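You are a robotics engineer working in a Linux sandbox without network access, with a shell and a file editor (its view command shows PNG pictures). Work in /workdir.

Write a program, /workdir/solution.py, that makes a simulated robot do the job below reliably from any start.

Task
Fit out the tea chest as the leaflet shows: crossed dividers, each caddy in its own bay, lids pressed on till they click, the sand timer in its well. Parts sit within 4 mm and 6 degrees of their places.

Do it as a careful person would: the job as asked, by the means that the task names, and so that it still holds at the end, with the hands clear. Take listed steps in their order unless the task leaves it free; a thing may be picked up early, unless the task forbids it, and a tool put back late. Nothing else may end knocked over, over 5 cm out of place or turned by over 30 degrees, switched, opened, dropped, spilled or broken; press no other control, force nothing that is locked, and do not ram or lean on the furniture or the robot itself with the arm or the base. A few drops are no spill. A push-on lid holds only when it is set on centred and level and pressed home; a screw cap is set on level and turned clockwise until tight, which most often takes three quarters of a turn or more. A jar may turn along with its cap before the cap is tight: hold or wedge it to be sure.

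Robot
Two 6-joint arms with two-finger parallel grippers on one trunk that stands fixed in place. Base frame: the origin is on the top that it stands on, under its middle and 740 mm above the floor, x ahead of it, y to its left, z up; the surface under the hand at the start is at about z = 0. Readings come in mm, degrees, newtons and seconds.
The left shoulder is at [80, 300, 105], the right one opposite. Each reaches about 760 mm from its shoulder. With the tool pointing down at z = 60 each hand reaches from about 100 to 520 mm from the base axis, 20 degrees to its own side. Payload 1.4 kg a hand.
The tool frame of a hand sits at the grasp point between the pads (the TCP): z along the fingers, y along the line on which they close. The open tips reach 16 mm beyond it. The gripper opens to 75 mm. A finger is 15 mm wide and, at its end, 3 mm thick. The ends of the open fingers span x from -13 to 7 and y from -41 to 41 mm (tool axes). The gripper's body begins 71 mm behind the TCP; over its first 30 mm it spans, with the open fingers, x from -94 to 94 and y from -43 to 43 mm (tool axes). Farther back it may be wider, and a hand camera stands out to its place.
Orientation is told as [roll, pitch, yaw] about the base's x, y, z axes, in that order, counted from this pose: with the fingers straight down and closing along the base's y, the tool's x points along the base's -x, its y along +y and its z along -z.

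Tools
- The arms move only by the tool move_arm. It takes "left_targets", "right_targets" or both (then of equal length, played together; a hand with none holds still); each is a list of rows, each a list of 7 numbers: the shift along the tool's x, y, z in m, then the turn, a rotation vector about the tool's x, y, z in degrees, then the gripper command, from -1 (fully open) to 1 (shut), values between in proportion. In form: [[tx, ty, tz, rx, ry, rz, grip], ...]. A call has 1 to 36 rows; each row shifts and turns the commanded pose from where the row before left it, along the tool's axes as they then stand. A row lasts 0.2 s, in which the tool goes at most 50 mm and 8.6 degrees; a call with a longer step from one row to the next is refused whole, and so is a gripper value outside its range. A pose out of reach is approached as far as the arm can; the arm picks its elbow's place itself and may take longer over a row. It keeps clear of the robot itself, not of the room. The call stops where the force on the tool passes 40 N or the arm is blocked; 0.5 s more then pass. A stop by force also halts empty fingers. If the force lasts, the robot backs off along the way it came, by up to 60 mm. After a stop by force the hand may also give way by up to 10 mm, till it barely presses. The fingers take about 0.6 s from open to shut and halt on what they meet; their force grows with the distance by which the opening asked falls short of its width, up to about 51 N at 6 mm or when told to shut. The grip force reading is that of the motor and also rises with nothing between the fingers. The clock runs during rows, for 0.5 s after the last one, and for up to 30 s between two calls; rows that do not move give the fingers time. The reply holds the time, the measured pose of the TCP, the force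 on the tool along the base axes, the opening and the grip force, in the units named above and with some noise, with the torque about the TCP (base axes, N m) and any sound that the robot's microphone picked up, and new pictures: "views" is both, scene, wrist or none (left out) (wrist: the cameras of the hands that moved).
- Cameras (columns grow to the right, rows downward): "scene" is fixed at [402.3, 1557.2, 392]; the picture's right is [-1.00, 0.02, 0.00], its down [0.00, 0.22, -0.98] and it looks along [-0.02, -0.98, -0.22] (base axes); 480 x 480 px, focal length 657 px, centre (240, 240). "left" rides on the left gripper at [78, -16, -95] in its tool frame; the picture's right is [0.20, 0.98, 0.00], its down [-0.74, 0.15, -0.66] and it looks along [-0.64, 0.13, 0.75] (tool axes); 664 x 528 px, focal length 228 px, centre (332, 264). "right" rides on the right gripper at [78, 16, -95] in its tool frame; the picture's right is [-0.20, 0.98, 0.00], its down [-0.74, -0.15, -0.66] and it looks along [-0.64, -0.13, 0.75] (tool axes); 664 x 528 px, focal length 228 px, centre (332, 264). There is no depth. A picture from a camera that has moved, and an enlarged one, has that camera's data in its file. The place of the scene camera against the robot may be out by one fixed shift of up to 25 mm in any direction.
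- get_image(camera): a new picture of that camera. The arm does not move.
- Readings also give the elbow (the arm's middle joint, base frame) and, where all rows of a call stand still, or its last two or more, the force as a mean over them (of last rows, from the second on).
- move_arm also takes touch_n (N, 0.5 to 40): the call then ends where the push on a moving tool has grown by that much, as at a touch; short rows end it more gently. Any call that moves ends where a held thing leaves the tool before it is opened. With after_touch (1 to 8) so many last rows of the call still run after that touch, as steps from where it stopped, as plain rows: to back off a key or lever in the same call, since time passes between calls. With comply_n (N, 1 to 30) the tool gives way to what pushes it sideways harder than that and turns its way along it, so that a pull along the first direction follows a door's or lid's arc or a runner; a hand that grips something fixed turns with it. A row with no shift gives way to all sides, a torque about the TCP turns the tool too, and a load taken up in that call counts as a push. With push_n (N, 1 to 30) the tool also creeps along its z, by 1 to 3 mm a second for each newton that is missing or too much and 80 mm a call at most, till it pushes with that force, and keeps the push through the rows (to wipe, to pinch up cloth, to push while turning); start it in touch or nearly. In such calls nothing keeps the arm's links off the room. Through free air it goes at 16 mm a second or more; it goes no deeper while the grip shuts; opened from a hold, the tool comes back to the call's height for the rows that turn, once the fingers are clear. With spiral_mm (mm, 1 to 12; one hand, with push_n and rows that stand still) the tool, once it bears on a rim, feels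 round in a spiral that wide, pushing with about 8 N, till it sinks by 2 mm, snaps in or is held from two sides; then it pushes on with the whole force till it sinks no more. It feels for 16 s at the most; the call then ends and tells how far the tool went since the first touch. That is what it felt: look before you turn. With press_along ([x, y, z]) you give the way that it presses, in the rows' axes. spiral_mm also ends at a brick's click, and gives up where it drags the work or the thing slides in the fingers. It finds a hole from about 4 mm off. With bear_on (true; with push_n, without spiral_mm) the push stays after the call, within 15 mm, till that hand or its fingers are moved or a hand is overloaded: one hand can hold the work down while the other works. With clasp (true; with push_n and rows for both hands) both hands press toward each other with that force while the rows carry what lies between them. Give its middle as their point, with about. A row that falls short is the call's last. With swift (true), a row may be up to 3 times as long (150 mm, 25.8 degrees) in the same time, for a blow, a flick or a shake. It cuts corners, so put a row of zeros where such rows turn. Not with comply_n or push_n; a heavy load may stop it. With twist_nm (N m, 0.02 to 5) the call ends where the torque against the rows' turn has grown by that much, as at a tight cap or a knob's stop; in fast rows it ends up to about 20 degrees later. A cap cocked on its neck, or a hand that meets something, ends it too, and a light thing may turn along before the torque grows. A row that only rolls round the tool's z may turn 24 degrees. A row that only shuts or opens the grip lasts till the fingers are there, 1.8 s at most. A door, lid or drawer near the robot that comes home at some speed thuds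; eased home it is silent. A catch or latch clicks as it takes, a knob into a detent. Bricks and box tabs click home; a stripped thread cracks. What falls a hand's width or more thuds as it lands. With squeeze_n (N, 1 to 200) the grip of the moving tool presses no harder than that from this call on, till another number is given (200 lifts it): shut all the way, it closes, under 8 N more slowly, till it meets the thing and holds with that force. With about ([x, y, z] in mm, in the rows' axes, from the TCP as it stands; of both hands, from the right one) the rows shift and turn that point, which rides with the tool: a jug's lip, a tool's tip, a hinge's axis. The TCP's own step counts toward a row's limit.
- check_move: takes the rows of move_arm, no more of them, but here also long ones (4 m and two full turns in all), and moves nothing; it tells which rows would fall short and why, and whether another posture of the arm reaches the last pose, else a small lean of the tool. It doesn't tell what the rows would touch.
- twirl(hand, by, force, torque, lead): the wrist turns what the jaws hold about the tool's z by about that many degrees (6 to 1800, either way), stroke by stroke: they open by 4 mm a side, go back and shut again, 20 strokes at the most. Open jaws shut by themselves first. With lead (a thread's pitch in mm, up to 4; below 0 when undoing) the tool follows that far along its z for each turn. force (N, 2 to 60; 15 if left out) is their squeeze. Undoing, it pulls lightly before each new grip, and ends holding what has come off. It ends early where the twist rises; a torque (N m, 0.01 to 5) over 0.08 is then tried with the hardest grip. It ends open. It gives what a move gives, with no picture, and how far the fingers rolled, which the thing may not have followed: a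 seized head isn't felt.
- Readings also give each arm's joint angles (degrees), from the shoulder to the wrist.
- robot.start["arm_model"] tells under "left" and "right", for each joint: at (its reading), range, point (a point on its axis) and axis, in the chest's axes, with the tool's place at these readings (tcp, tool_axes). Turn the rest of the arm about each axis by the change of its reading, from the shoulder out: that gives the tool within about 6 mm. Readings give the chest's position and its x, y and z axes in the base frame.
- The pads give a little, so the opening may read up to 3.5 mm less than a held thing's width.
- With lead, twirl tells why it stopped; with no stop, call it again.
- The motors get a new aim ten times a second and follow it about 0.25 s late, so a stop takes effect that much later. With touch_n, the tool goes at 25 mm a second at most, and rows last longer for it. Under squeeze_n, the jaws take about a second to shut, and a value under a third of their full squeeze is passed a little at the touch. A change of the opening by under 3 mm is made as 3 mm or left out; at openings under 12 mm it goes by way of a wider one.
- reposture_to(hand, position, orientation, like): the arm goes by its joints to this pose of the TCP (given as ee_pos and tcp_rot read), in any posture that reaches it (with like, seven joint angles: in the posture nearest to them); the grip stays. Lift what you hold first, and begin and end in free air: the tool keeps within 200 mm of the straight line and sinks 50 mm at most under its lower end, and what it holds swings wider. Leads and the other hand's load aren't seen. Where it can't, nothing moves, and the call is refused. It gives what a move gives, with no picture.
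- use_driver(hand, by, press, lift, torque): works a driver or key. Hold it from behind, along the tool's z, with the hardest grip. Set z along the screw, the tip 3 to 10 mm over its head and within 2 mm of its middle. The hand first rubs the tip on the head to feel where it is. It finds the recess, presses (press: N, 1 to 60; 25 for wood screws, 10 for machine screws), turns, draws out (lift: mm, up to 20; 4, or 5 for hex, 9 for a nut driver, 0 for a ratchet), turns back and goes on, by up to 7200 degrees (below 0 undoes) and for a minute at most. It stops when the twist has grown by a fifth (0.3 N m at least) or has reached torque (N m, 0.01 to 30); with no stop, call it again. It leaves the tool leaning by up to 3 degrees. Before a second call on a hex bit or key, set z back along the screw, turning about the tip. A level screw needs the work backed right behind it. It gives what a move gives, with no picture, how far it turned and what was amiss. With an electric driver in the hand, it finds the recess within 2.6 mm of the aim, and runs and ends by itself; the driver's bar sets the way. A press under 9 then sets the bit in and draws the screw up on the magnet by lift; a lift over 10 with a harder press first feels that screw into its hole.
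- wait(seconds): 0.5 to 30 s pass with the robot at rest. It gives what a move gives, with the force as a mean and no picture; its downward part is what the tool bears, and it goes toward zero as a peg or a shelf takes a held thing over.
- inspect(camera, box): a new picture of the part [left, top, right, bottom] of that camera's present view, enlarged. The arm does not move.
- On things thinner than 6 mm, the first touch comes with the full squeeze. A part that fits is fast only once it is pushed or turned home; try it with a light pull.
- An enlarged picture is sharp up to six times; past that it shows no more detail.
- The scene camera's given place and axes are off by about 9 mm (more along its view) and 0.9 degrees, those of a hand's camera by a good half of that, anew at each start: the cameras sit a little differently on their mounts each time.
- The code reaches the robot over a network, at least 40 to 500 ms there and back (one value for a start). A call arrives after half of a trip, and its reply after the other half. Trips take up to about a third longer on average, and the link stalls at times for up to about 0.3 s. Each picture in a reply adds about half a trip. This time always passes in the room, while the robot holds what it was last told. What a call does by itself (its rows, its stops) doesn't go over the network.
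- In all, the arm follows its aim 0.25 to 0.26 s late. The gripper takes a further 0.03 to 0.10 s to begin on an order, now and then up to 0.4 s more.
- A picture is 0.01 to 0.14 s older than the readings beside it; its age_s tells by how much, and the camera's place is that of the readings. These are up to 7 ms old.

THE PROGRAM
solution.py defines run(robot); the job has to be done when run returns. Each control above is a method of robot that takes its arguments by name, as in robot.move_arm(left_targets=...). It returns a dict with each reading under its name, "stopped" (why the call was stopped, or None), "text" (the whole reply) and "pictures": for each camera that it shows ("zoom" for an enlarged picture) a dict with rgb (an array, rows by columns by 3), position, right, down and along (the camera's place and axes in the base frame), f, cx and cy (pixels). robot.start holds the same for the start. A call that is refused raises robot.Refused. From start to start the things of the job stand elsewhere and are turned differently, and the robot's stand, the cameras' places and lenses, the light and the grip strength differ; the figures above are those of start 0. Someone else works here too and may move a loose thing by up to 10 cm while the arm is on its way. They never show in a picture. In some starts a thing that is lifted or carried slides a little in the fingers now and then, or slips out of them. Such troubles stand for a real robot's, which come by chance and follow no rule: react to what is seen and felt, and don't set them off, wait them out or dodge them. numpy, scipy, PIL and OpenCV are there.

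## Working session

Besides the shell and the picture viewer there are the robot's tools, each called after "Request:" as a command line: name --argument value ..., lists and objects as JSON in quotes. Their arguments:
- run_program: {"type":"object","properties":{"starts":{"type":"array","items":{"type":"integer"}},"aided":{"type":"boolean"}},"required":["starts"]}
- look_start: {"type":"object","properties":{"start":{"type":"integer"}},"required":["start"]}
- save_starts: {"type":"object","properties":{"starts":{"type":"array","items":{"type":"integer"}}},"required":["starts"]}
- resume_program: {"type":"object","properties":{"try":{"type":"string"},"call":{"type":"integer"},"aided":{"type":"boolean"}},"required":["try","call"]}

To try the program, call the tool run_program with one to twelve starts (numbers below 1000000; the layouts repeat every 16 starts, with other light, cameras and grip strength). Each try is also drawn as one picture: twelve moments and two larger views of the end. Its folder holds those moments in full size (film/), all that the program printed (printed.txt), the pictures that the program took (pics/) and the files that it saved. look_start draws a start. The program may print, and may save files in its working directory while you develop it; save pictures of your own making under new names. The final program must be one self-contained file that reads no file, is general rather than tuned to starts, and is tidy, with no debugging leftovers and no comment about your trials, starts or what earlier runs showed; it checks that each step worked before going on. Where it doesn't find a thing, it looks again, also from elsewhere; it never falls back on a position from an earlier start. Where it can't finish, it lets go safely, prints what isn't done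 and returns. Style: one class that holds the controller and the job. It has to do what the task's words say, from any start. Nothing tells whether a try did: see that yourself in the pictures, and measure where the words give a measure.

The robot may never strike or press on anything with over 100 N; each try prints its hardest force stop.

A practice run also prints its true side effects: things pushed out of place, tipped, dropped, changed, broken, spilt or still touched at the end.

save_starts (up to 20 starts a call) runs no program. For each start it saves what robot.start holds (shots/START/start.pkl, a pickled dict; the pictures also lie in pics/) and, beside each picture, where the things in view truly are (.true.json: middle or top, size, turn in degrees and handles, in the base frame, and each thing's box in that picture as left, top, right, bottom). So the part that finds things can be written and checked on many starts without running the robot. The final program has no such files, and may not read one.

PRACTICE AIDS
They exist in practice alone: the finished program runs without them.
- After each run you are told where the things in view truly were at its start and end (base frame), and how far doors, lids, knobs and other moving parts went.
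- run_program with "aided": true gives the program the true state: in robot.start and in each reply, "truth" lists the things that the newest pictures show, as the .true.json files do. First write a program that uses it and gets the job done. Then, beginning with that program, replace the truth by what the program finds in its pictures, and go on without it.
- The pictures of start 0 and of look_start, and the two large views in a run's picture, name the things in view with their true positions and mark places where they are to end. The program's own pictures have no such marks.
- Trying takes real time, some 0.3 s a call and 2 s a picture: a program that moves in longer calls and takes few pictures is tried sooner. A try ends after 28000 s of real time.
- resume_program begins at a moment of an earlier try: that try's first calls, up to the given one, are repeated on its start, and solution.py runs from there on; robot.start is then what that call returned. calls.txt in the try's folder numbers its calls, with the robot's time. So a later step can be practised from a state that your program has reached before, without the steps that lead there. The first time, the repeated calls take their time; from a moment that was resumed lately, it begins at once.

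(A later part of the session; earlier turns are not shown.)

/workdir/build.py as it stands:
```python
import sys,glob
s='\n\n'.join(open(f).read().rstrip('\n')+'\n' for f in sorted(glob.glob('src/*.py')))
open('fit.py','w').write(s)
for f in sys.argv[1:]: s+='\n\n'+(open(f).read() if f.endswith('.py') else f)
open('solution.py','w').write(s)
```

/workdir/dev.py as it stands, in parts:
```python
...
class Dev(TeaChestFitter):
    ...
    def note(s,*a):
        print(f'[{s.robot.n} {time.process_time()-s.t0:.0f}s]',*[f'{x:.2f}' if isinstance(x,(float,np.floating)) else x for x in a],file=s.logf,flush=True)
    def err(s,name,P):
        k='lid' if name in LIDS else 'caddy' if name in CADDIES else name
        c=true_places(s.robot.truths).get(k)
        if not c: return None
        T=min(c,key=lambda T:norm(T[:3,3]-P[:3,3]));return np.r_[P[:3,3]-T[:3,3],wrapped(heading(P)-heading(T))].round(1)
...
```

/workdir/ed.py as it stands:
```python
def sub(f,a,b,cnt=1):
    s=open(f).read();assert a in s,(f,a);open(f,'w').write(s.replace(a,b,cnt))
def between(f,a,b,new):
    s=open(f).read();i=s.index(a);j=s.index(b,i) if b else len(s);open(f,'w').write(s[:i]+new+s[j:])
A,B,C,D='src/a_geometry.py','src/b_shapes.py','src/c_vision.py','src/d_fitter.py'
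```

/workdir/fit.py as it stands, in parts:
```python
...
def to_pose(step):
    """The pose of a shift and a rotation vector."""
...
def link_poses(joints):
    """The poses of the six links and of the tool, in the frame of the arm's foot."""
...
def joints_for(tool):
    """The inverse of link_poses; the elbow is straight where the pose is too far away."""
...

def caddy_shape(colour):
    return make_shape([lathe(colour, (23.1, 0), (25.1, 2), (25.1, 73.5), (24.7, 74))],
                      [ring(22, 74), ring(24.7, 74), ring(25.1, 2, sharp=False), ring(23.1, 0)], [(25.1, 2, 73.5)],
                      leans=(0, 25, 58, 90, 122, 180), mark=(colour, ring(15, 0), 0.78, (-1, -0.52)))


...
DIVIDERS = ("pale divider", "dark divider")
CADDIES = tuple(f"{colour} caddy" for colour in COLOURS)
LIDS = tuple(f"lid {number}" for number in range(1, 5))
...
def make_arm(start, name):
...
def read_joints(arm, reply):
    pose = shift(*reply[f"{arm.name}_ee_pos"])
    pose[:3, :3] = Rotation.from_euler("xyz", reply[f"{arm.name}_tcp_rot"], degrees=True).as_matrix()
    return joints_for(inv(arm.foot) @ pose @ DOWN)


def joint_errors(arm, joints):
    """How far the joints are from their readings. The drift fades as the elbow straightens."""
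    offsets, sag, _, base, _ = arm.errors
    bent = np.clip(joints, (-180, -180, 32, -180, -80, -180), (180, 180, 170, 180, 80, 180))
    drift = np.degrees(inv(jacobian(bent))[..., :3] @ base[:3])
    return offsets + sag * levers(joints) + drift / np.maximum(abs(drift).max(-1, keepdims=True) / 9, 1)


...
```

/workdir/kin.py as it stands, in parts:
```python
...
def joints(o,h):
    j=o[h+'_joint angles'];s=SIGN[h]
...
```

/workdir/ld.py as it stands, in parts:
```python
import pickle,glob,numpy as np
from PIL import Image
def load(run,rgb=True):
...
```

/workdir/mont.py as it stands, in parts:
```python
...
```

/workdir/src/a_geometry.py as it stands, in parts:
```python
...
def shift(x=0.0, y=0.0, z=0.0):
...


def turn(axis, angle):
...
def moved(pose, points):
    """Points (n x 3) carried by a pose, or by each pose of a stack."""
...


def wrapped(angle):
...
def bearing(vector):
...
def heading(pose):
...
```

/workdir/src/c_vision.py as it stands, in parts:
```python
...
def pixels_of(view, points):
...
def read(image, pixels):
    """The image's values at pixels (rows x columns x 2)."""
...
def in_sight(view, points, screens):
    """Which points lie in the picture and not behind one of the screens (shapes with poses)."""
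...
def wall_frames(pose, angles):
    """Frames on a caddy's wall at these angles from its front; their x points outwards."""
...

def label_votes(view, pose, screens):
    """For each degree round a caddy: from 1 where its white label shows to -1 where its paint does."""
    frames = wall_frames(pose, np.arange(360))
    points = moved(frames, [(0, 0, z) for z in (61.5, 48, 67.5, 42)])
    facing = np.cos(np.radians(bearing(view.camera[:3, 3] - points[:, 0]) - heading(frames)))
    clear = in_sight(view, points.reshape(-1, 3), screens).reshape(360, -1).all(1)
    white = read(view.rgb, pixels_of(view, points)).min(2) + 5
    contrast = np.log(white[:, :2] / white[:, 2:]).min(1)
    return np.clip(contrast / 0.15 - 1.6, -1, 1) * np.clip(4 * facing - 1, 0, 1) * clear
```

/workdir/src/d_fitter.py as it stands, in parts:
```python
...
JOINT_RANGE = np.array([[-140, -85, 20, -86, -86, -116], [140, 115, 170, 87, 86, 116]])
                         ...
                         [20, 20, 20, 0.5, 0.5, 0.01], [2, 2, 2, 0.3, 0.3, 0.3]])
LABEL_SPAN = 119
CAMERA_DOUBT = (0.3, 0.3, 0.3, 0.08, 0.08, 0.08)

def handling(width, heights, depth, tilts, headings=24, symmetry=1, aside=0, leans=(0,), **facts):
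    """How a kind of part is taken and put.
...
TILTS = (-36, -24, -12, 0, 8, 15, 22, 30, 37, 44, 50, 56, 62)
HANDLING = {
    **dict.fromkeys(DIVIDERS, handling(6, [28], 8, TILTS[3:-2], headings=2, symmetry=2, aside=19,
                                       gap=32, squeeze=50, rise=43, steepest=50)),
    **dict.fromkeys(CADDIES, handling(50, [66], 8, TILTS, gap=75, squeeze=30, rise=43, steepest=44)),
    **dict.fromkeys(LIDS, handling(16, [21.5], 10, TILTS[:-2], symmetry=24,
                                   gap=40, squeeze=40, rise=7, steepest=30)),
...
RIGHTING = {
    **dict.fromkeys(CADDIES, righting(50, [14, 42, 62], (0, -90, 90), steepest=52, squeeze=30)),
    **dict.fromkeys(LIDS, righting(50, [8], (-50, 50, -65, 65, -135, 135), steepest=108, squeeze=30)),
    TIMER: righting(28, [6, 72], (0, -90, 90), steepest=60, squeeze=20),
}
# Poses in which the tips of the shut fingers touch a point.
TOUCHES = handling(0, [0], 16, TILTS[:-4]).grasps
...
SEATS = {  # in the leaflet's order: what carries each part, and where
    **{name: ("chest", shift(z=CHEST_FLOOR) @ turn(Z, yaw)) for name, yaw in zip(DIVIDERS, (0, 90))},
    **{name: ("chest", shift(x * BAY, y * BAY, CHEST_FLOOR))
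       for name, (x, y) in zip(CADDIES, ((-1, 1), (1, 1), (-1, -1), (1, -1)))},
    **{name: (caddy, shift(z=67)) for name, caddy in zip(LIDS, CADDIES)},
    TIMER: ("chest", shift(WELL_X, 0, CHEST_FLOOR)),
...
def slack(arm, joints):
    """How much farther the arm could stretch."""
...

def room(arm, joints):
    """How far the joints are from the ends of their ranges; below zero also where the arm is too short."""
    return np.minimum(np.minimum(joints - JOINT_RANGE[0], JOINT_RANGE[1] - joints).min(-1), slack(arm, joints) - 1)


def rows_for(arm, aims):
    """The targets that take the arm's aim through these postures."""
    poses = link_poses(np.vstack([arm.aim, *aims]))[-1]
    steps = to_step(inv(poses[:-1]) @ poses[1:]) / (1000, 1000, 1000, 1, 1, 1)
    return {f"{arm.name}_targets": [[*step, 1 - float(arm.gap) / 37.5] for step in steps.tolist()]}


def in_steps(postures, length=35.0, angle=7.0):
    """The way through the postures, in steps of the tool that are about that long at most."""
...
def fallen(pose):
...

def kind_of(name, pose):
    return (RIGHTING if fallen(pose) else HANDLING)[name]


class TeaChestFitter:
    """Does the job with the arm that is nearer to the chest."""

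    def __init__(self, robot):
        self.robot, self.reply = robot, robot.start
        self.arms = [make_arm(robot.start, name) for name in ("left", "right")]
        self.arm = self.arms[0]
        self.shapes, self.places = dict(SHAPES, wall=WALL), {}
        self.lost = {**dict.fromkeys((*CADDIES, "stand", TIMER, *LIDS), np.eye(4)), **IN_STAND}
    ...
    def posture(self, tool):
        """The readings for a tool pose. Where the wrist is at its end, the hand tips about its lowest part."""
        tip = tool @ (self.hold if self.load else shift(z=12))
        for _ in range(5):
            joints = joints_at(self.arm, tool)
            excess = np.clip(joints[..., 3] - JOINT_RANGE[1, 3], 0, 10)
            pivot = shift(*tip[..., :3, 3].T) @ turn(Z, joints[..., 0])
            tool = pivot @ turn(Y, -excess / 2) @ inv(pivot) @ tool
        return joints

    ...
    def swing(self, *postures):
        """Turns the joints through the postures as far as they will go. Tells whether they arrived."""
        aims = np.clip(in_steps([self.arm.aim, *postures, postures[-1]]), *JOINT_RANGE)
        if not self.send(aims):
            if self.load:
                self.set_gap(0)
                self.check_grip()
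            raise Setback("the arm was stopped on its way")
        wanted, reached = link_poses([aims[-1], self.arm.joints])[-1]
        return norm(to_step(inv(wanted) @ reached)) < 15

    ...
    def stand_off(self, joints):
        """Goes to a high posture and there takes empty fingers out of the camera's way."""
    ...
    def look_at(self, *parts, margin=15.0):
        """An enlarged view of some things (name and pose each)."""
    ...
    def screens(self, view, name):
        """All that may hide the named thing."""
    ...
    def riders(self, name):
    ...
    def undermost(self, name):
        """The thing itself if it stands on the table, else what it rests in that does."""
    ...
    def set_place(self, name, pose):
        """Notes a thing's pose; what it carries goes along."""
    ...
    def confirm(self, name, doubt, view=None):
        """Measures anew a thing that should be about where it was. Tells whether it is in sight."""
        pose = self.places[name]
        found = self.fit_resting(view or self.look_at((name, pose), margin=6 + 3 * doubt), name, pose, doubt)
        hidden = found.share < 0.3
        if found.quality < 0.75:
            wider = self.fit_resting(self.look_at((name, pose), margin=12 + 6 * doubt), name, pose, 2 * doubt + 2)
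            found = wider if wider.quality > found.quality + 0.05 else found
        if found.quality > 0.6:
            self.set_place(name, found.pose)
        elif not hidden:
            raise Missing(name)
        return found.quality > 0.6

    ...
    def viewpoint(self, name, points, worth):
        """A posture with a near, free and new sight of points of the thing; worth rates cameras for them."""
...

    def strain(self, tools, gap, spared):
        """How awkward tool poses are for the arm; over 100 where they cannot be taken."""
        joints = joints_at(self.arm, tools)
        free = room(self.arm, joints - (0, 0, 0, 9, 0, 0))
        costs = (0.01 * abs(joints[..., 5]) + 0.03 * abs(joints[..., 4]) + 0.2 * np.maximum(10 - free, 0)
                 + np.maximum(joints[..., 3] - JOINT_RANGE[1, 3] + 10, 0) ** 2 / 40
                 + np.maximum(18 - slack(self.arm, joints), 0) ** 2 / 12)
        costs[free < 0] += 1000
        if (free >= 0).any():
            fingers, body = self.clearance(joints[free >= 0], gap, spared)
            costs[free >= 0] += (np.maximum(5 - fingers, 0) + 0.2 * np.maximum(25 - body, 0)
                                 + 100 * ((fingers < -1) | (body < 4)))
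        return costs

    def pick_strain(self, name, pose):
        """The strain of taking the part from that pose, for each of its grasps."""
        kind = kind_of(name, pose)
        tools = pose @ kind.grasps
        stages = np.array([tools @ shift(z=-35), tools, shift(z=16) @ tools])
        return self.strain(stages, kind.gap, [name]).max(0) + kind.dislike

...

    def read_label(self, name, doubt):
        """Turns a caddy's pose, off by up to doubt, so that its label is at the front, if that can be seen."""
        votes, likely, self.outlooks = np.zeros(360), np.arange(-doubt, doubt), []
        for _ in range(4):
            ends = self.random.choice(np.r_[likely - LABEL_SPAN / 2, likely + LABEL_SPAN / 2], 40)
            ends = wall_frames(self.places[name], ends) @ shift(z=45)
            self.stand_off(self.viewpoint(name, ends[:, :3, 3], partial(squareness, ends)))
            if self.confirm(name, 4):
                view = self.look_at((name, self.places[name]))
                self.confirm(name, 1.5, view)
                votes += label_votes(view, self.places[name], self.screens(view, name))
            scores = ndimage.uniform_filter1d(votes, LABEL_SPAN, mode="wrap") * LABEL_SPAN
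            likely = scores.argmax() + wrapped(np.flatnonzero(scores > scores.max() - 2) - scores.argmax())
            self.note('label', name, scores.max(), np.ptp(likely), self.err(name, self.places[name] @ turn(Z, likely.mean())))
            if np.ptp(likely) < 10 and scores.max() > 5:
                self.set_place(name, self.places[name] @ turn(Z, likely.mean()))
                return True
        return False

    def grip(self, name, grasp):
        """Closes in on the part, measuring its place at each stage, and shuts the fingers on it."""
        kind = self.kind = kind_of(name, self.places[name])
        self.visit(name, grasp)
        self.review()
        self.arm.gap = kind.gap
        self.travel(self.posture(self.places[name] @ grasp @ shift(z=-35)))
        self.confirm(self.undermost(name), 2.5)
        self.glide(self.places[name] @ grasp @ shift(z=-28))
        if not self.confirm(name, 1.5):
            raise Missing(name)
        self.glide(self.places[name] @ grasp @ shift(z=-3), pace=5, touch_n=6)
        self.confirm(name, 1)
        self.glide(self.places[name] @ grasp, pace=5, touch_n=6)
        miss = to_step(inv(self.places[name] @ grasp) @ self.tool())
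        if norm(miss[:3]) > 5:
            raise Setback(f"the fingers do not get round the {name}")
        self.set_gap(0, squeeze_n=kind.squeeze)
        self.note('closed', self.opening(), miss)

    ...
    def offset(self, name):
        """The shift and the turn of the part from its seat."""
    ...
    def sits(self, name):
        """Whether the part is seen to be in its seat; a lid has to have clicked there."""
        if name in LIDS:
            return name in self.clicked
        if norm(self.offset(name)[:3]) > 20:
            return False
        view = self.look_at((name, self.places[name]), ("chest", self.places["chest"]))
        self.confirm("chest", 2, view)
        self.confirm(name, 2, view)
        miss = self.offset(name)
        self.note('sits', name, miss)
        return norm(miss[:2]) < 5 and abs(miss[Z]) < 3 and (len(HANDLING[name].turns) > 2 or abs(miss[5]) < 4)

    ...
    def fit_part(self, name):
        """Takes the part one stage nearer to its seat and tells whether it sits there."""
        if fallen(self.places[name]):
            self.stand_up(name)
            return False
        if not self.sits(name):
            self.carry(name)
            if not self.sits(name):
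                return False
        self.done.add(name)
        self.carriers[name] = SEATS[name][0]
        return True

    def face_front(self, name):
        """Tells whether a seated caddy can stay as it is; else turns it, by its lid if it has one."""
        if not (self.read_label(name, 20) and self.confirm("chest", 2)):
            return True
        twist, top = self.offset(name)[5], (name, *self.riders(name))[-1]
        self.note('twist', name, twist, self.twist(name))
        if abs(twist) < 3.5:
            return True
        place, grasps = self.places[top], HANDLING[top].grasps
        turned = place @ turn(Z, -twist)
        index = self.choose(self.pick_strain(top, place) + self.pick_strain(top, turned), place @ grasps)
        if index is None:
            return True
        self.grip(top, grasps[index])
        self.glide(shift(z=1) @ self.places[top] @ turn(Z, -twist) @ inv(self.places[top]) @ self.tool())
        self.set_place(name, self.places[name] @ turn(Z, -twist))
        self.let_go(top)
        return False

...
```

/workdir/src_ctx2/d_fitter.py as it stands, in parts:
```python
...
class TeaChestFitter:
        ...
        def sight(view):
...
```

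View /workdir/v/a.png

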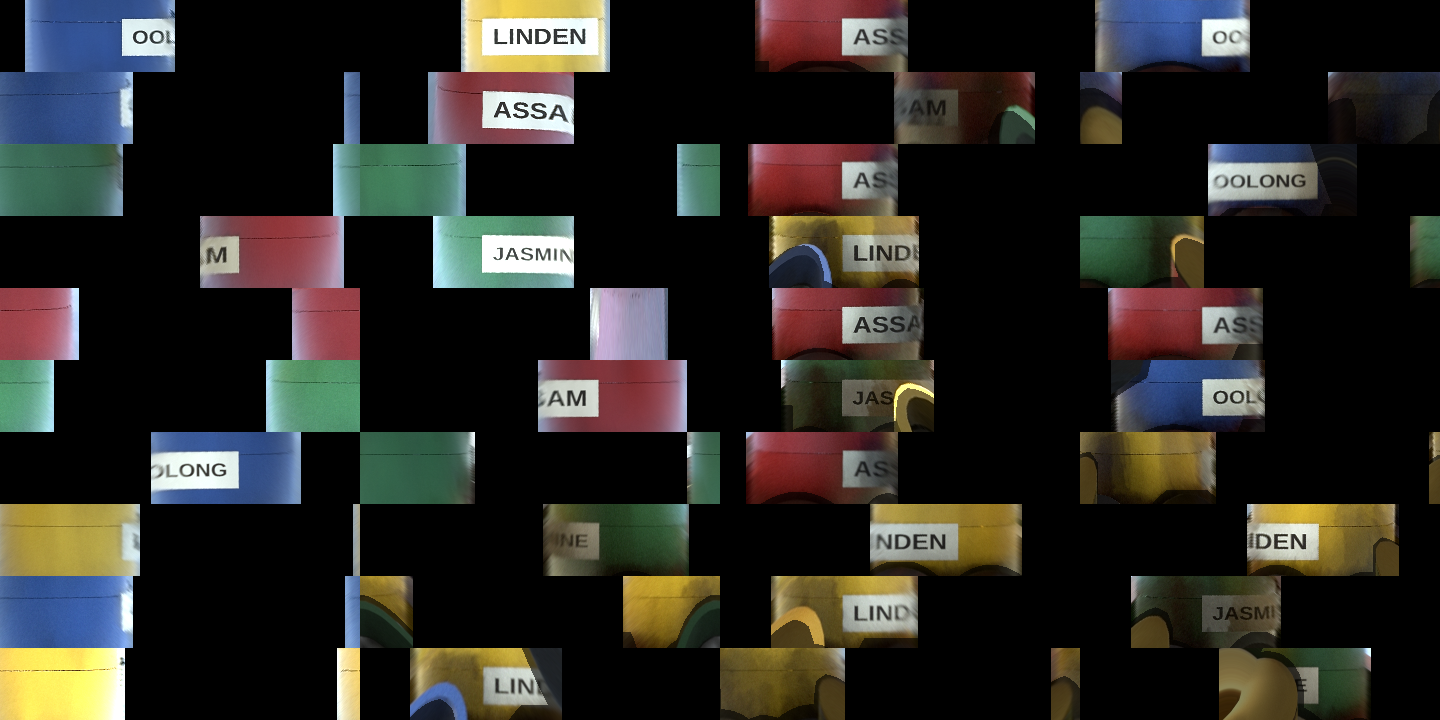

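```bash
cd /workdir && cat > t10.py <<'E'
import pickle,numpy as np
from scipy import ndimage
np.set_printoptions(suppress=True,linewidth=200,precision=2)
S=pickle.load(open('strips.pkl','rb'));w=lambda a:(a+180)%360-180
rows=lambda z:((np.array(z)-38)*2).astype(int)
for fmin in (.3,.45):
  res=[]
  for s in S:
    white=np.log(s['rgb'].astype('f4').min(2)+5)
    step=3.76*ndimage.gaussian_filter1d(white,1.5,axis=0,order=1,mode='wrap')
    lab,above=rows(np.arange(48.5,62.1,1.5)),rows([66.5,68])
    seen=s['clear'][:,np.r_[lab,above]].all(1)&(s['facing']>fmin)
    seen=ndimage.minimum_filter1d(seen,5,mode='wrap')
    for side in (1,-1):
        sc=(np.percentile(side*step[:,lab],15,axis=1)-np.maximum(side*step[:,above].mean(1),0))*seen
        sc,sn=np.roll(sc,side*58),np.roll(seen,side*58)
        a=w(np.arange(360));near=abs(a)<=7
        res.append((s['kind'],side,sn[abs(a)<=3].all(),sc[near].max(),a[near][sc[near].argmax()],sc[~near].max(),s['facing'][-side*58]))
        if sc[~near].max()>.2 or (res[-1][2] and (res[-1][3]<.3 or abs(res[-1][4])>3)): print(s['run'],s['n'],s['name'],np.array(res[-1]))
  R=np.array(res)
  for k in range(3):
    for side in (1,-1):
        r=R[(R[:,0]==k)&(R[:,1]==side)];v=r[r[:,2]>0]
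        print(fmin,k,side,len(v),'true',np.sort(v[:,3])[:4],'err',v[:,4].mean().round(2),v[:,4].std().round(2),abs(v[:,4]).max(),'false',np.sort(r[:,5])[-3:])
E
python t10.py
```

```text
024_start2 226 red caddy [ 0.   -1.    1.    0.27 -1.    0.03  0.43]
032_start12 621 green caddy [ 2.    1.    0.   -0.    0.    0.72  0.13]
0.3 0 1 93 true [0.31 0.33 0.39 0.45] err -0.43 0.75 3.0 false [0.08 0.09 0.09]
0.3 0 -1 89 true [0.27 0.3  0.39 0.42] err 0.19 0.76 2.0 false [0.06 0.08 0.09]
0.3 1 1 18 true [0.82 1.13 1.14 1.15] err -0.33 0.88 3.0 false [0.1  0.11 0.17]
0.3 1 -1 6 true [0.67 1.01 1.11 1.11] err 0.33 0.47 1.0 false [0.13 0.16 0.16]
0.3 2 1 13 true [1.05 1.17 1.23 1.23] err -0.31 0.61 1.0 false [0.1  0.11 0.72]
0.3 2 -1 4 true [1.01 1.01 1.09 1.27] err 0.5 0.5 1.0 false [0.14 0.15 0.15]
032_start12 621 green caddy [ 2.    1.    0.   -0.    0.    0.72  0.13]
0.45 0 1 85 true [0.31 0.45 0.53 0.61] err -0.38 0.7 3.0 false [0.07 0.08 0.08]
0.45 0 -1 76 true [0.42 0.77 0.77 0.79] err 0.28 0.74 2.0 false [0.05 0.06 0.09]
0.45 1 1 17 true [1.13 1.14 1.15 1.16] err -0.18 0.62 2.0 false [0.1  0.11 0.17]
0.45 1 -1 6 true [0.67 1.01 1.11 1.11] err 0.33 0.47 1.0 false [0.13 0.16 0.16]
0.45 2 1 13 true [1.05 1.17 1.23 1.23] err -0.31 0.61 1.0 false [0.1  0.11 0.72]
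0.45 2 -1 4 true [1.01 1.01 1.09 1.27] err 0.5 0.5 1.0 false [0.1  0.14 0.15]
```

```bash
cd /workdir && cat > e15.py <<'E'
from ed import *
between(C,"def label_votes(",None,'''def label_steps(view, pose, screens):
    """For each degree that a caddy may be turned from the pose: the step from paint to white at an
    end of its label, or -1 where neither end would be in sight."""
    results = []
    for end in LABEL_ENDS:
        frames = wall_frames(pose, np.arange(360) + end)
        points = moved(frames, [(0, 0, z) for z in (68, 66.5, *np.arange(48.5, 63, 1.5))])
        facing = abs(wrapped(bearing(view.camera[:3, 3] - points[:, 0]) - heading(frames))) < 67
        clear = facing & in_sight(view, points.reshape(-1, 3), screens).reshape(360, -1).all(1)
        white = np.log(read(view.rgb, pixels_of(view, points)).min(2) + 5)
        slope = -3.8 * np.sign(end) * ndimage.gaussian_filter1d(white, 1.5, axis=0, order=1, mode="wrap")
        steps = np.percentile(slope[:, 2:], 15, axis=1) - np.maximum(slope[:, :2].mean(1), 0)
        results.append(np.where(ndimage.minimum_filter1d(clear, 5, mode="wrap"), np.maximum(steps, 0), -1))
    return np.max(results, axis=0)
''')
sub(B,"def caddy_shape(","LABEL_ENDS = (-58.3, 58.3)\n\n\ndef caddy_shape(")
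sub(D,"LABEL_SPAN = 119\n","")
between(D,"    def read_label(self, name, doubt):","    def grip(",'''    def read_label(self, name, doubt):
        """Turns a caddy's pose, off by about doubt, so that its label is at the front, if that is seen."""
        odds = np.where(abs(wrapped(np.arange(360))) <= doubt, 1.0, 0.002)
        for _ in range(5):
            ends = np.add.outer(self.random.choice(360, 20, p=odds / odds.sum()), LABEL_ENDS).ravel()
            ends = wall_frames(self.places[name], ends) @ shift(z=48)
            self.stand_off(self.viewpoint(name, ends[:, :3, 3], partial(squareness, ends)))
            if self.confirm(self.undermost(name), 4):
                view = self.look_at((name, self.places[name]))
                seen = self.confirm(name, 2, view)
                steps = label_steps(view, self.places[name], self.screens(view, name))
                self.note('label', name, steps.max(), (steps >= 0).sum(), self.err(name, self.places[name] @ turn(Z, steps.argmax())))
                if seen and steps.max() > 0.3:
                    self.set_place(name, self.places[name] @ turn(Z, steps.argmax()))
                    return True
                odds[steps >= 0] *= 0.01
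        return False

''')
sub(D,"(len(HANDLING[name].turns) > 2 or abs(miss[5]) < 4)","(name not in DIVIDERS or abs(miss[5]) < 4)")
sub(D,'''        self.done.add(name)
        self.carriers[name] = SEATS[name][0]
        return True
''','''        self.done.add(name)
        self.carriers[name], seat = SEATS[name]
        self.places[name] = self.places[self.carriers[name]] @ seat
        return True
''')
between(D,"        if not (self.read_label(name, 20)","        place, grasps = self.places[top]",'''        for _ in range(2):
            seen = self.read_label(name, 15)
            self.note('twist', name, self.offset(name)[5], self.twist(name))
            if not seen or abs(self.offset(name)[5]) < 3.2:
                return True
        twist, top = np.clip(self.offset(name)[5], -40, 40), (name, *self.riders(name))[-1]
''')
E
python e15.py; grep -E "^\[(37[89]|38[0-9]|39[01]) " runs/032_start12/log.txt | cut -c1-120;  grep -E "^\[(27[6-9]|28[0-8]) " runs/032_start9/log.txt | cut -c1-120; python twist.py 032_start9 283 288; python mont.py v/a.png 4 0.6 runs/032_start12/o03{88,90}.jpg runs/032_start9/o028{4,6}.jpg; ./ex 032_start12 185 194 200
```

```text
[378 70s]  fit chest q0.76 c0.59 sh0.12 [-3.3  5.6  1.8  0.1  0.1 -0.4]
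[378 70s] twist red caddy -59.99 -12.99
[381 71s]  fit chest q0.84 c0.66 sh0.51 [-0.6 -2.1 -1.6 -0.8  0.  -0.2]
[382 71s]  fit sand timer q0.81 c0.67 sh0.61 [ 0.6 -1.5  0.5 -0.3 -0.1 -0. ]
[382 71s]  fit chest q0.88 c0.56 sh0.52 [ 0.3 -0.5 -0.8 -0.4 -0.1  0. ]
[384 71s]  fit chest q0.73 c0.57 sh0.48 [ 0.1 -0.5 -0.2 -0.9 -0.6  0.2]
[385 71s]  fit chest q0.77 c0.56 sh0.48 [ 0.  -0.3 -0.3 -0.8 -0.6  0.2]
[387 71s]  fit red caddy q0.51 c0.48 sh0.72 [3.6 0.3 0.8 0.3 0.1 0. ]
[388 72s]  fit red caddy q0.94 c0.57 sh0.74 [ 8.   1.2 -0.  -0.3  0.3  0. ]
[390 72s]  fit red caddy q0.95 c0.60 sh0.74 [-0.1 -0.2 -0.1 -0.3  0.2 -0. ]
[391 72s] TROUBLE Setback('the fingers do not get round the red caddy')
[276 48s]  fit chest q0.95 c0.85 sh0.46 [-0.3  2.4 -1.   0.3  0.   0.4]
[276 48s] twist red caddy 13.77 12.97
[279 48s]  fit chest q0.87 c0.46 sh0.27 [-0.4 -2.   0.8  0.1  0.  -0.6]
[280 48s]  fit lid 1 q0.79 c0.84 sh1.00 [ 1.6  5.4 -1.2  0.   0.1  0. ]
[280 48s]  fit chest q0.88 c0.39 sh0.27 [-0.1 -0.1 -0.1  0.1 -0.1 -0.1]
[282 49s]  fit chest q0.84 c0.47 sh0.27 [-0.2 -0.  -0.   0.   0.1  0.2]
[284 49s]  fit red caddy q0.93 c0.68 sh0.67 [-2.3 -1.5 -0.1 -0.1 -0.2  0. ]
[286 49s]  fit red caddy q0.91 c0.68 sh0.67 [ 0.8  0.2  0.4  0.1 -0.1 -0. ]
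[287 49s] TROUBLE Setback('the fingers do not get round the red caddy')
283 2 [  4.1 -13.4  88. ] 75.0 (array([260., 396.,  46.]), -47.0, 0)
285 7 [  4.2 -13.6  87.9] 74.8 (array([260., 396.,  46.]), -47.0, 0)
287 6 [  4.1 -13.6  88.2] 74.8 (array([260., 396.,  46.]), -47.0, 0)
[185] label red caddy 42.72 3 [-1.2 -2. -1.5 0.5]
[187] plan red caddy 141 1.13 0.39 15
[191] REPLY None {'right hand out of reach, approached as far as the arm can': 'row 3 (row 3: joint 4 at its end (1 is at the shoulder); short by 8.0 mm and 3.0 degrees)'}
[192] REPLY None {'right hand out of reach, approached as far as the arm can': 'row 3 (row 3: joint 4 at its end (1 is at the shoulder); short by 32.0 mm and 6.0 degrees)'}
[193] REPLY None {'right hand out of reach, approached as far as the arm can': 'row 2 (row 2: joint 4 at its end (1 is at the shoulder); short by 9.0 mm and 2.0 degrees)'}
[193] TROUBLE Setback('the arm does not get where it should')Traceback (most recent call last):
  File "/workdir/twist.py", line 10, in <module>
    P=shift(*o[arm+'_ee_pos']);P[:3,:3]=Rotation.from_euler('xyz',o[arm+'_tcp_rot'],degrees=True).as_matrix()
             ~^^^^^^^^^^^^^^^
KeyError: 'left_ee_pos'
```

View /workdir/v/a.png

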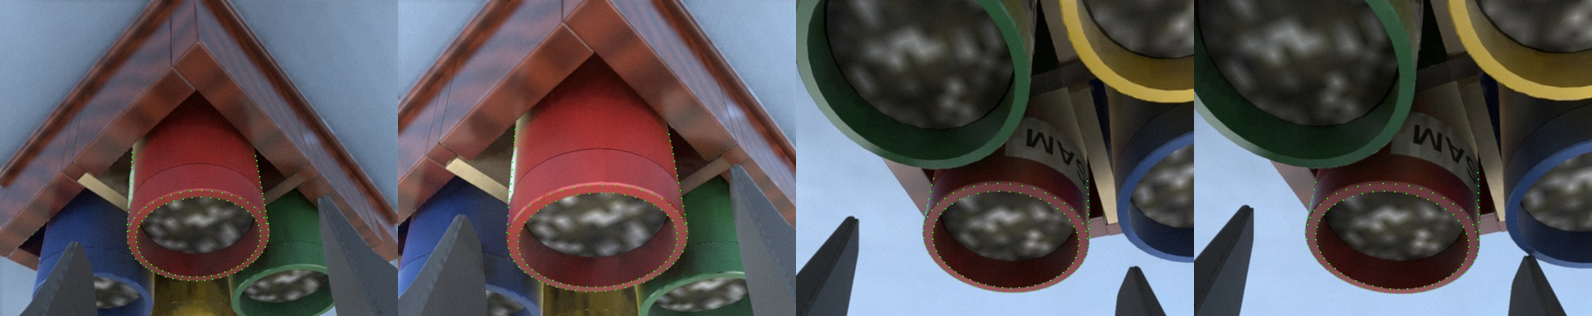

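```bash
cd /workdir && cat > jj.py <<'E'
import sys
from fit import *
from ld import load
np.set_printoptions(suppress=True,linewidth=200,precision=1)
R=load(sys.argv[1],False);prev=None
for r in R[int(sys.argv[2])-1:int(sys.argv[3])]:
    o=r['out'];a=[k for k in r['args'] if k.endswith('targets')]
    if a and r['name']=='move_arm':
        arm=make_arm(R[0]['out'],a[0].split('_')[0]);q=read_joints(arm,o);rows=np.array(r['args'][a[0]])
        print(r['n']+1,len(rows),q,o['stopped'])
        if prev is not None and len(sys.argv)>4:
            P=link_poses(prev)[-1]
            for row in rows[:int(sys.argv[4])]: P=P@to_pose(row[:6]*(1000,1000,1000,1,1,1));print('     ',joints_for(P),P[:3,3])
        prev=q
E
python jj.py 032_start12 183 196 4
```

```text
183 3 [  2.8 -12.9 112.   27.7  23.8   6.6] None
188 19 [  7.5  43.   40.3  80.5 -12.2 -74.3] None
      [  2.8 -12.9 112.   27.7  23.8   6.6] [365.7  80.4 105.9]
      [  3.1  -9.4 107.6  31.3  21.5   1.5] [373.1  80.2 105. ]
      [  3.4  -5.9 103.2  34.9  19.3  -3.6] [380.4  80.  103.7]
      [ 3.7 -2.4 98.8 38.5 17.  -8.7] [387.7  80.  101.9]
191 7 [  7.7  41.4  42.8  80.9 -12.3 -74.6] None
      [  7.5  41.6  39.3  80.9 -12.2 -74.3] [488.2  70.5  58.2]
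      [  7.5  41.6  39.3  80.9 -12.2 -74.3] [488.2  70.5  58.2]
      [  7.8  42.8  40.   86.2 -12.2 -74.9] [465.3  70.5  41.3]
      [  7.8  42.8  40.   86.2 -12.2 -74.9] [465.3  70.5  41.3]
192 15 [  7.2  34.8  48.4  81.1 -12.1 -69.5] None
      [  7.7  41.4  42.8  80.9 -12.3 -74.6] [478.9  70.7  42.6]
      [  7.   35.5  47.3  81.4 -11.3 -68.3] [455.5  63.7  64.4]
      [  6.3  29.7  51.9  81.9 -10.2 -62. ] [430.5  56.6  84. ]
      [  5.6  23.8  56.6  82.3  -9.1 -55.7] [404.2  49.5 101.2]
193 6 [  7.5  37.7  47.5  81.2 -12.1 -71.9] None
      [  7.2  34.8  48.4  81.1 -12.1 -69.5] [454.   63.1  65.2]
      [  7.9  43.5  39.3  86.5 -13.  -75.6] [467.2  69.2  38.6]
      [  7.9  43.5  39.3  86.5 -13.  -75.6] [467.2  69.2  38.6]
      [  7.9  40.   48.7  80.5 -13.  -75.6] [463.4  68.7  24.3]
195 17 [ -4.   12.4  87.3  33.4 -20.6  33.1] None
      [  7.5  37.7  47.5  81.2 -12.1 -71.9] [460.4  66.7  47.4]
      [  6.7  35.9  50.5  77.1 -12.7 -64.4] [463.7  56.7  48.8]
      [  5.9  34.1  53.4  73.  -13.2 -56.9] [466.8  45.9  50.4]
      [  5.   32.4  56.4  68.9 -13.7 -49.4] [469.7  34.5  52.2]
```

```bash
cd /workdir && python - <<'E'
from ld import load
R=load('032_start12',False)
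print(R[0]['out']['arm_model']['right'])
for k in (0,187,189,190,191): 
    o=R[k]['out'];print(R[k]['name'],o.get('right_joint angles'))
print(R[190]['out']['text'][:900])
print(R[186]['out']['text'][:500]);print(R[185]['out']['text'][:500])
E
grep errors runs/032_start12/log.txt | cut -c1-250; grep -h "joint 4" runs/0[23]*/log.txt | wc -l;  grep -l "joint 4" runs/0[23]*/log.txt
```

```text
{'at': [0.2, 24.85, 0.0, 72.8, 81.67, 89.56, 0.69], 'range': [[-148.0, 173.0], [-88.0, 118.0], [0.0, 0.0], [2.0, 175.0], [-88.0, 88.0], [2.0, 178.0], [-118.0, 118.0]], 'point': [[60.0, -300.0, -40.9], [80.0, -299.9, 0.0], [80.0, -299.9, 0.0], [190.9, -299.5, 239.6], [441.8, -298.6, 266.4], [482.1, -298.5, 192.9], [443.0, -298.4, 157.1]], 'axis': [[0.0, 0.0, 1.0], [-0.0035, 1.0, 0.0], [0.0, 0.0, 0.0], [-0.0035, 1.0, 0.0], [-0.0035, 1.0, 0.0], [-0.9999, -0.0035, -0.0118], [0.0118, 0.0077, -0.9999]], 'slides': [False, False, False, False, False, False, False], 'tcp': [400.6, -297.0, 25.6], 'tool_axes': [[-0.9999, 0.0085, -0.0117], [0.0085, 0.9999, 0.0078], [0.0118, 0.0077, -0.9999]]}
start [0.2, 24.9, 0.0, 72.8, 81.7, 89.6, 0.7]
move_arm [7.5, 43.1, 0.0, 40.2, 80.6, 102.2, 74.3]
get_image None
move_arm [7.6, 41.3, 0.0, 42.9, 80.8, 102.3, 74.5]
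move_arm [7.2, 34.8, 0.0, 48.3, 81.1, 102.1, 69.5]
clock: 288.1
left_ee_pos: [220.6, 298.2, 237.7]
left_tcp_rot: [0.2, -25.2, 0.3]
left_wrist_force: [-0.1, -0.1, -0.5]
left_ft_torque: [0.02, -0.01, 0.01]
left_opening: 75.0
left_grasp_force: 0.2
left_joint angles: [1.1, -29.9, 0.0, 100.0, 84.7, 90.8, 1.3]
left_elbow: [-52.0, 302.0, 334.1]
right_ee_pos: [538.9, -229.4, 147.5]
right_tcp_rot: [11.6, -15.5, -70.1]
right_wrist_force: [3.1, -0.8, -0.4]
right_ft_torque: [0.06, -0.31, 0.01]
right_opening: 75.0
right_grasp_force: 0.1
right_joint angles: [7.6, 41.3, 0.0, 42.9, 80.8, 102.3, 74.5]
right_elbow: [253.0, -274.0, 303.0]
right hand out of reach, approached as far as the arm can: row 3 (row 3: joint 4 at its end (1 is at the shoulder); short by 8.0 mm and 3.0 degrees)
right joints allow a turn about the tool's z of: [40.0, 0.0]
chest position: [0.0, -0.1, 104.9]
chest axes: [[1.0, 0.0, 0.0], [0.0, 1.0, 0.0], [0.0, 0.0, 1.0]]
every row is in reach
every row is in reach
[82 38s] errors [ 0.09  0.24 -0.16  6.78 -1.98 -1.76] [ 0.    2.15  1.45  5.3   7.36 -0.  ] [-0.12 -0.07  0.06  0.08 -0.07 -0.02] [26.66  3.7  -4.61  0.1  -1.09  0.  ] [-0.92 -0.38 -2.1  -0.03 -0.1   0.03]
12
runs/027_start165/log.txt
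runs/028_start12/log.txt
runs/029_start0/log.txt
runs/029_start12/log.txt
runs/029_start3/log.txt
runs/030_start6/log.txt
runs/032_start12/log.txt
```

```bash
cd /workdir && cat > j4.py <<'E'
import sys,glob,re
from fit import *
from ld import load
np.set_printoptions(suppress=True,linewidth=200,precision=1)
for f in sorted(glob.glob('runs/0[23]*/log.txt')):
    run=f[5:-8]
    if run<sys.argv[1]: continue
    L=[l for l in open(f) if '] errors' in l]
    if not L: continue
    E=np.array([float(x) for x in re.sub(r'[\[\]]',' ',L[0].split('errors')[1]).split()]).reshape(-1,6)
    R=load(run,False);name=[k for k in R[-1]['args'] if k.endswith('targets')]
    if not name: continue
    arm=make_arm(R[0]['out'],name[0].split('_')[0]);arm.errors=E;Q=[];bad=[]
    for r in R:
        if r['name']=='move_arm' and name[0] in r['args']:
            q=read_joints(arm,r['out']);Q.append(q);m=re.search(r'joint (\d) at its end',r['out']['text'])
            if m: bad.append((r['n']+1,int(m.group(1)),q,joint_errors(arm,q)[int(m.group(1))-1].round(1)))
    Q=np.array(Q);T=Q+joint_errors(arm,Q)
    if bad or T[:,3].max()>90: print(run,'off',E[0,3],'maxread',Q[:,3].max().round(1),'maxtrue',T[:,3].max().round(1),*bad[:2])
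E
python j4.py 024
```

```text
024_start4 off 3.75 maxread 86.3 maxtrue 91.3
025_start12 off 6.86 maxread 85.5 maxtrue 91.4
027_start164 off 3.55 maxread 86.5 maxtrue 91.2
027_start165 off 2.08 maxread 212.6 maxtrue 214.3 (371, 4, array([154.8, -14.8,  59.8, 204.8,   8.8, -79.1]), np.float64(1.8)) (373, 4, array([147.4, -15.6,  61.5, 202.7,   2.7, -77.1]), np.float64(1.7))
029_start12 off 7.0 maxread 85.6 maxtrue 91.1 (364, 4, array([74.8, 38.2, 58.4, 76.1, 58.3, 59.8]), np.float64(14.4)) (398, 4, array([74.8, 37.7, 58. , 76.1, 58.9, 60.1]), np.float64(14.6))
029_start3 off 0.6 maxread 88.2 maxtrue 89.1 (388, 4, array([ 82.9,  34.3,  66.8,  87.5, -56.1, -43.7]), np.float64(-0.3))
030_start4 off 3.64 maxread 87.2 maxtrue 91.5
030_start6 off -4.0 maxread 87.4 maxtrue 85.7 (806, 4, array([ 34.9,  31.4,  97.7,  87.1, -18.1,  20.2]), np.float64(-5.0))
032_start12 off 6.78 maxread 85.5 maxtrue 91.3 (191, 4, array([  7.7,  41.4,  42.8,  80.9, -12.3, -74.6]), np.float64(10.4)) (192, 4, array([  7.2,  34.8,  48.4,  81.1, -12.1, -69.5]), np.float64(10.0))
```

```bash
cd /workdir && cat > e16.py <<'E'
from ed import *
between(D,"def room(arm, joints):","def rows_for(",'''def limits(arm, joints):
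    """The lowest and highest readings near a posture: a joint that is read amiss meets its stop early."""
    errors = joint_errors(arm, joints)
    return JOINT_RANGE[0] + np.maximum(-errors - 3, 0), JOINT_RANGE[1] - np.maximum(errors - 3, 0)


def overbend(arm, joints):
    """How far the wrist would be bent beyond its limit."""
    return (joints - limits(arm, joints)[1])[..., 3]


def room(arm, joints):
    """How far the joints are from their limits; below zero also where the arm is too short."""
    low, high = limits(arm, joints)
    return np.minimum(np.minimum(joints - low, high - joints).min(-1), slack(arm, joints) - 1)


''')
sub(D,"np.clip(joints[..., 3] - JOINT_RANGE[1, 3], 0, 10)","np.clip(overbend(self.arm, joints), 0, 10)")
sub(D,"np.maximum(joints[..., 3] - JOINT_RANGE[1, 3] + 10, 0)","np.maximum(overbend(self.arm, joints) + 10, 0)")
sub(D,'''        aims = np.clip(in_steps([self.arm.aim, *postures, postures[-1]]), *JOINT_RANGE)
''','''        aims = in_steps([self.arm.aim, *postures, postures[-1]])
        aims = np.clip(aims, *limits(self.arm, aims))
''')
between(D,"def kind_of(name, pose):","class TeaChestFitter","")
sub(D,"kind = kind_of(name, pose)","kind = self.kind_of(name, pose)")
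sub(D,"self.kind = kind_of(name,","self.kind = self.kind_of(name,")
sub(D,'''    def strain(self, tools''','''    def kind_of(self, name, pose):
        if name in CADDIES and name in self.done:
            return TURNING
        return (RIGHTING if fallen(pose) else HANDLING)[name]

    def strain(self, tools''')
sub(D,"# Poses in which the tips of the shut","# A seated caddy is turned with the fingertips alone, which fit between its neighbours.\nTURNING = handling(50, [69], 11, TILTS[2:-4], gap=62, squeeze=20)\n# Poses in which the tips of the shut")
sub(D,'''        if found.quality > 0.6:
            self.set_place(name, found.pose)
''','''        if found.quality > 0.6:
            whole = "chest" if name in self.done else name
            self.set_place(whole, found.pose @ inv(pose) @ self.places[whole])
''')
sub(D,'''        self.places[name] = self.places[self.carriers[name]] @ seat
''','''        if name in LIDS:
            self.places[name] = self.places[self.carriers[name]] @ seat
''')
E
python e16.py; python build.py dev.py x7.py && python -c "import solution"
```

```text
(no output)
```

Request:
run_program --starts '[2,9,12,7,5]' --aided true

```text
start 2: the program ran to its end; ended at 973 s after 610 calls; force stops 0; side effects: none; picture: runs/033_start2/film.png
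truly, at the start (base frame, mm): tea chest middle [384.0, 153.0, 26.0], turned 18.0 degrees; pale divider middle [510.0, 378.0, 30.0], turned -70.0 degrees; dark divider middle [461.0, 361.0, 30.0], turned -70.0 degrees; tea caddy middle [146.0, 263.0, 37.0], turned 138.0 degrees; tea caddy middle [276.0, -57.0, 37.0], turned 78.0 degrees; tea caddy middle [214.0, 80.0, 37.0], turned 104.0 degrees; tea caddy middle [103.0, -118.0, 37.0], turned -171.0 degrees; sand timer middle [197.0, 196.0, 39.0], turned -73.0 degrees; caddy lid middle [783.0, 395.0, 14.0], turned 69.0 degrees; caddy lid middle [768.0, 506.0, 14.0], turned 175.0 degrees; caddy lid middle [568.0, 237.0, 14.0], turned -130.0 degrees; caddy lid middle [643.0, 538.0, 14.0], turned 165.0 degrees; divider stand middle [485.0, 370.0, 10.0], turned -160.0 degrees; leaflet middle [548.0, -22.0, 133.0], turned -140.0 degrees
truly, at the end (base frame, mm): tea chest middle [384.0, 153.0, 26.0], turned 18.0 degrees; pale divider middle [363.0, 146.0, 31.0], turned 18.0 degrees; dark divider middle [363.0, 147.0, 31.0], turned -72.0 degrees; tea caddy middle [328.0, 164.0, 46.0], turned 18.0 degrees; tea caddy middle [383.0, 183.0, 46.0], turned 18.0 degrees; tea caddy middle [342.0, 110.0, 46.0], turned 18.0 degrees; tea caddy middle [401.0, 126.0, 46.0], turned 18.0 degrees; sand timer middle [448.0, 174.0, 48.0], turned -78.0 degrees; caddy lid middle [342.0, 110.0, 90.0], turned 9.0 degrees; caddy lid middle [401.0, 126.0, 90.0], turned 141.0 degrees; caddy lid middle [328.0, 164.0, 90.0], turned -151.0 degrees; caddy lid middle [383.0, 183.0, 90.0], turned 140.0 degrees; divider stand middle [487.0, 370.0, 10.0], turned -160.0 degrees

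start 9: the program ran to its end; ended at 1351 s after 890 calls; force stops 0; side effects: none; picture: runs/033_start9/film.png
truly, at the start (base frame, mm): tea chest middle [261.0, 338.0, 26.0], turned -60.0 degrees; pale divider middle [454.0, 265.0, 30.0], turned -39.0 degrees; dark divider middle [421.0, 224.0, 30.0], turned -39.0 degrees; tea caddy middle [149.0, 174.0, 37.0], turned -89.0 degrees; tea caddy middle [382.0, 77.0, 37.0], turned -4.0 degrees; tea caddy middle [134.0, 65.0, 37.0], turned 116.0 degrees; sand timer middle [286.0, 101.0, 39.0], turned 20.0 degrees; caddy lid middle [510.0, 371.0, 14.0], turned 31.0 degrees; caddy lid middle [420.0, 440.0, 14.0], turned -81.0 degrees; caddy lid middle [639.0, 591.0, 14.0], turned -117.0 degrees; caddy lid middle [700.0, 402.0, 14.0], turned 76.0 degrees; divider stand middle [437.0, 244.0, 10.0], turned -129.0 degrees; leaflet middle [507.0, -40.0, 133.0], turned -139.0 degrees
truly, at the end (base frame, mm): tea chest middle [262.0, 338.0, 26.0], turned -60.0 degrees; pale divider middle [250.0, 358.0, 31.0], turned -60.0 degrees; dark divider middle [250.0, 357.0, 31.0], turned 30.0 degrees; tea caddy middle [262.0, 397.0, 46.0], turned -58.0 degrees; tea caddy middle [289.0, 347.0, 46.0], turned -59.0 degrees; tea caddy middle [210.0, 370.0, 46.0], turned -63.0 degrees; tea caddy middle [238.0, 318.0, 46.0], turned -59.0 degrees; sand timer middle [294.0, 280.0, 48.0], turned 61.0 degrees; caddy lid middle [289.0, 347.0, 90.0], turned 37.0 degrees; caddy lid middle [262.0, 397.0, 90.0], turned -57.0 degrees; caddy lid middle [238.0, 318.0, 90.0], turned -142.0 degrees; caddy lid middle [210.0, 370.0, 90.0], turned 101.0 degrees; divider stand middle [438.0, 245.0, 10.0], turned -129.0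 degrees; leaflet middle [507.0, -40.0, 133.0], turned -139.0 degrees

start 12: the program ran to its end; ended at 1086 s after 777 calls; force stops 0; side effects: none; picture: runs/033_start12/film.png
truly, at the start (base frame, mm): tea chest middle [365.0, -134.0, 26.0], turned 87.0 degrees; pale divider middle [236.0, 44.0, 30.0], turned 41.0 degrees; dark divider middle [270.0, 6.0, 30.0], turned 41.0 degrees; tea caddy middle [514.0, -248.0, 37.0], turned -13.0 degrees; tea caddy middle [586.0, -436.0, 37.0], turned -115.0 degrees; tea caddy middle [342.0, -433.0, 37.0], turned 99.0 degrees; tea caddy middle [629.0, -267.0, 37.0], turned 57.0 degrees; sand timer middle [468.0, -360.0, 39.0], turned -147.0 degrees; caddy lid middle [285.0, 145.0, 14.0], turned 140.0 degrees; caddy lid middle [86.0, 102.0, 14.0], turned -69.0 degrees; caddy lid middle [-14.0, 141.0, 14.0], turned -2.0 degrees; caddy lid middle [32.0, -149.0, 14.0], turned 36.0 degrees; divider stand middle [253.0, 25.0, 10.0], turned -49.0 degrees; leaflet middle [638.0, -36.0, 133.0], turned -47.0 degrees
truly, at the end (base frame, mm): tea chest middle [365.0, -134.0, 26.0], turned 87.0 degrees; pale divider middle [364.0, -157.0, 31.0], turned 87.0 degrees; dark divider middle [364.0, -157.0, 31.0], turned -3.0 degrees; tea caddy middle [334.0, -184.0, 46.0], turned 75.0 degrees; tea caddy middle [336.0, -127.0, 46.0], turned 88.0 degrees; tea caddy middle [391.0, -187.0, 46.0], turned 81.0 degrees; tea caddy middle [395.0, -128.0, 46.0], turned 87.0 degrees; sand timer middle [468.0, -360.0, 39.0], turned -147.0 degrees; caddy lid middle [285.0, 145.0, 14.0], turned 140.0 degrees; caddy lid middle [86.0, 102.0, 14.0], turned -69.0 degrees; caddy lid middle [-14.0, 141.0, 14.0],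 turned -2.0 degrees; caddy lid middle [32.0, -149.0, 14.0], turned 36.0 degrees; divider stand middle [253.0, 25.0, 10.0], turned -48.0 degrees
Stopped: the fingers do not get round the red caddy. Not fitted: lid 1, lid 2, lid 3, lid 4, sand timer

start 7: the program ran to its end; ended at 836 s after 615 calls; force stops 0; side effects: none; picture: runs/033_start7/film.png
truly, at the start (base frame, mm): tea chest middle [435.0, 125.0, 26.0], turned 147.0 degrees; pale divider middle [429.0, 422.0, 30.0], turned -9.0 degrees; dark divider middle [421.0, 371.0, 30.0], turned -9.0 degrees; tea caddy middle [144.0, -54.0, 37.0], turned -109.0 degrees; tea caddy middle [226.0, -18.0, 37.0], turned 139.0 degrees; tea caddy middle [190.0, 140.0, 37.0], turned 74.0 degrees; tea caddy middle [255.0, 64.0, 37.0], turned 117.0 degrees; sand timer middle [304.0, 16.0, 39.0], turned -23.0 degrees; caddy lid middle [788.0, 294.0, 14.0], turned 116.0 degrees; caddy lid middle [762.0, 392.0, 14.0], turned 73.0 degrees; caddy lid middle [515.0, 506.0, 14.0], turned 25.0 degrees; caddy lid middle [646.0, 458.0, 14.0], turned 45.0 degrees; divider stand middle [425.0, 397.0, 10.0], turned -99.0 degrees; leaflet middle [651.0, -8.0, 133.0], turned -135.0 degrees
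truly, at the end (base frame, mm): tea chest middle [435.0, 125.0, 26.0], turned 147.0 degrees; pale divider middle [454.0, 113.0, 31.0], turned -33.0 degrees; dark divider middle [454.0, 113.0, 31.0], turned 57.0 degrees; tea caddy middle [463.0, 72.0, 46.0], turned 147.0 degrees; tea caddy middle [412.0, 105.0, 46.0], turned 147.0 degrees; tea caddy middle [497.0, 122.0, 46.0], turned 146.0 degrees; tea caddy middle [446.0, 154.0, 46.0], turned 148.0 degrees; sand timer middle [378.0, 163.0, 48.0], turned 8.0 degrees; caddy lid middle [463.0, 72.0, 90.0], turned 78.0 degrees; caddy lid middle [412.0, 105.0, 90.0], turned 45.0 degrees; caddy lid middle [446.0, 154.0, 90.0], turned -16.0 degrees; caddy lid middle [497.0, 122.0, 90.0], turned 14.0 degrees; divider stand middle [425.0, 396.0, 10.0], turned -99.0 degrees

start 5: the program ran to its end; ended at 1362 s after 821 calls; force stops 0; side effects: none; picture: runs/033_start5/film.png
truly, at the start (base frame, mm): tea chest middle [375.0, 97.0, 26.0], turned 26.0 degrees; pale divider middle [401.0, 356.0, 30.0], turned -48.0 degrees; dark divider middle [363.0, 321.0, 30.0], turned -48.0 degrees; tea caddy middle [386.0, -151.0, 37.0], turned 131.0 degrees; tea caddy middle [264.0, 209.0, 37.0], turned 49.0 degrees; tea caddy middle [207.0, 19.0, 37.0], turned 49.0 degrees; tea caddy middle [128.0, 82.0, 37.0], turned 118.0 degrees; sand timer middle [137.0, -206.0, 39.0], turned -72.0 degrees; caddy lid middle [586.0, 418.0, 14.0], turned -76.0 degrees; caddy lid middle [653.0, 551.0, 14.0], turned 124.0 degrees; caddy lid middle [473.0, 238.0, 14.0], turned 14.0 degrees; caddy lid middle [323.0, 444.0, 14.0], turned -176.0 degrees; divider stand middle [382.0, 338.0, 10.0], turned -138.0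 degrees; leaflet middle [626.0, -31.0, 133.0], turned -134.0 degrees
truly, at the end (base frame, mm): tea chest middle [376.0, 96.0, 26.0], turned 26.0 degrees; pale divider middle [356.0, 86.0, 31.0], turned 26.0 degrees; dark divider middle [355.0, 87.0, 31.0], turned -64.0 degrees; tea caddy middle [317.0, 102.0, 46.0], turned 27.0 degrees; tea caddy middle [369.0, 124.0, 46.0], turned 25.0 degrees; tea caddy middle [341.0, 45.0, 46.0], turned 28.0 degrees; tea caddy middle [394.0, 73.0, 46.0], turned 26.0 degrees; sand timer middle [437.0, 126.0, 48.0], turned -23.0 degrees; caddy lid middle [341.0, 45.0, 90.0], turned -123.0 degrees; caddy lid middle [394.0, 73.0, 90.0], turned 59.0 degrees; caddy lid middle [369.0, 124.0, 90.0], turned -13.0 degrees; caddy lid middle [317.0, 102.0, 90.0], turned 122.0 degrees; divider stand middle [382.0, 338.0, 10.0], turned -138.0 degrees
```

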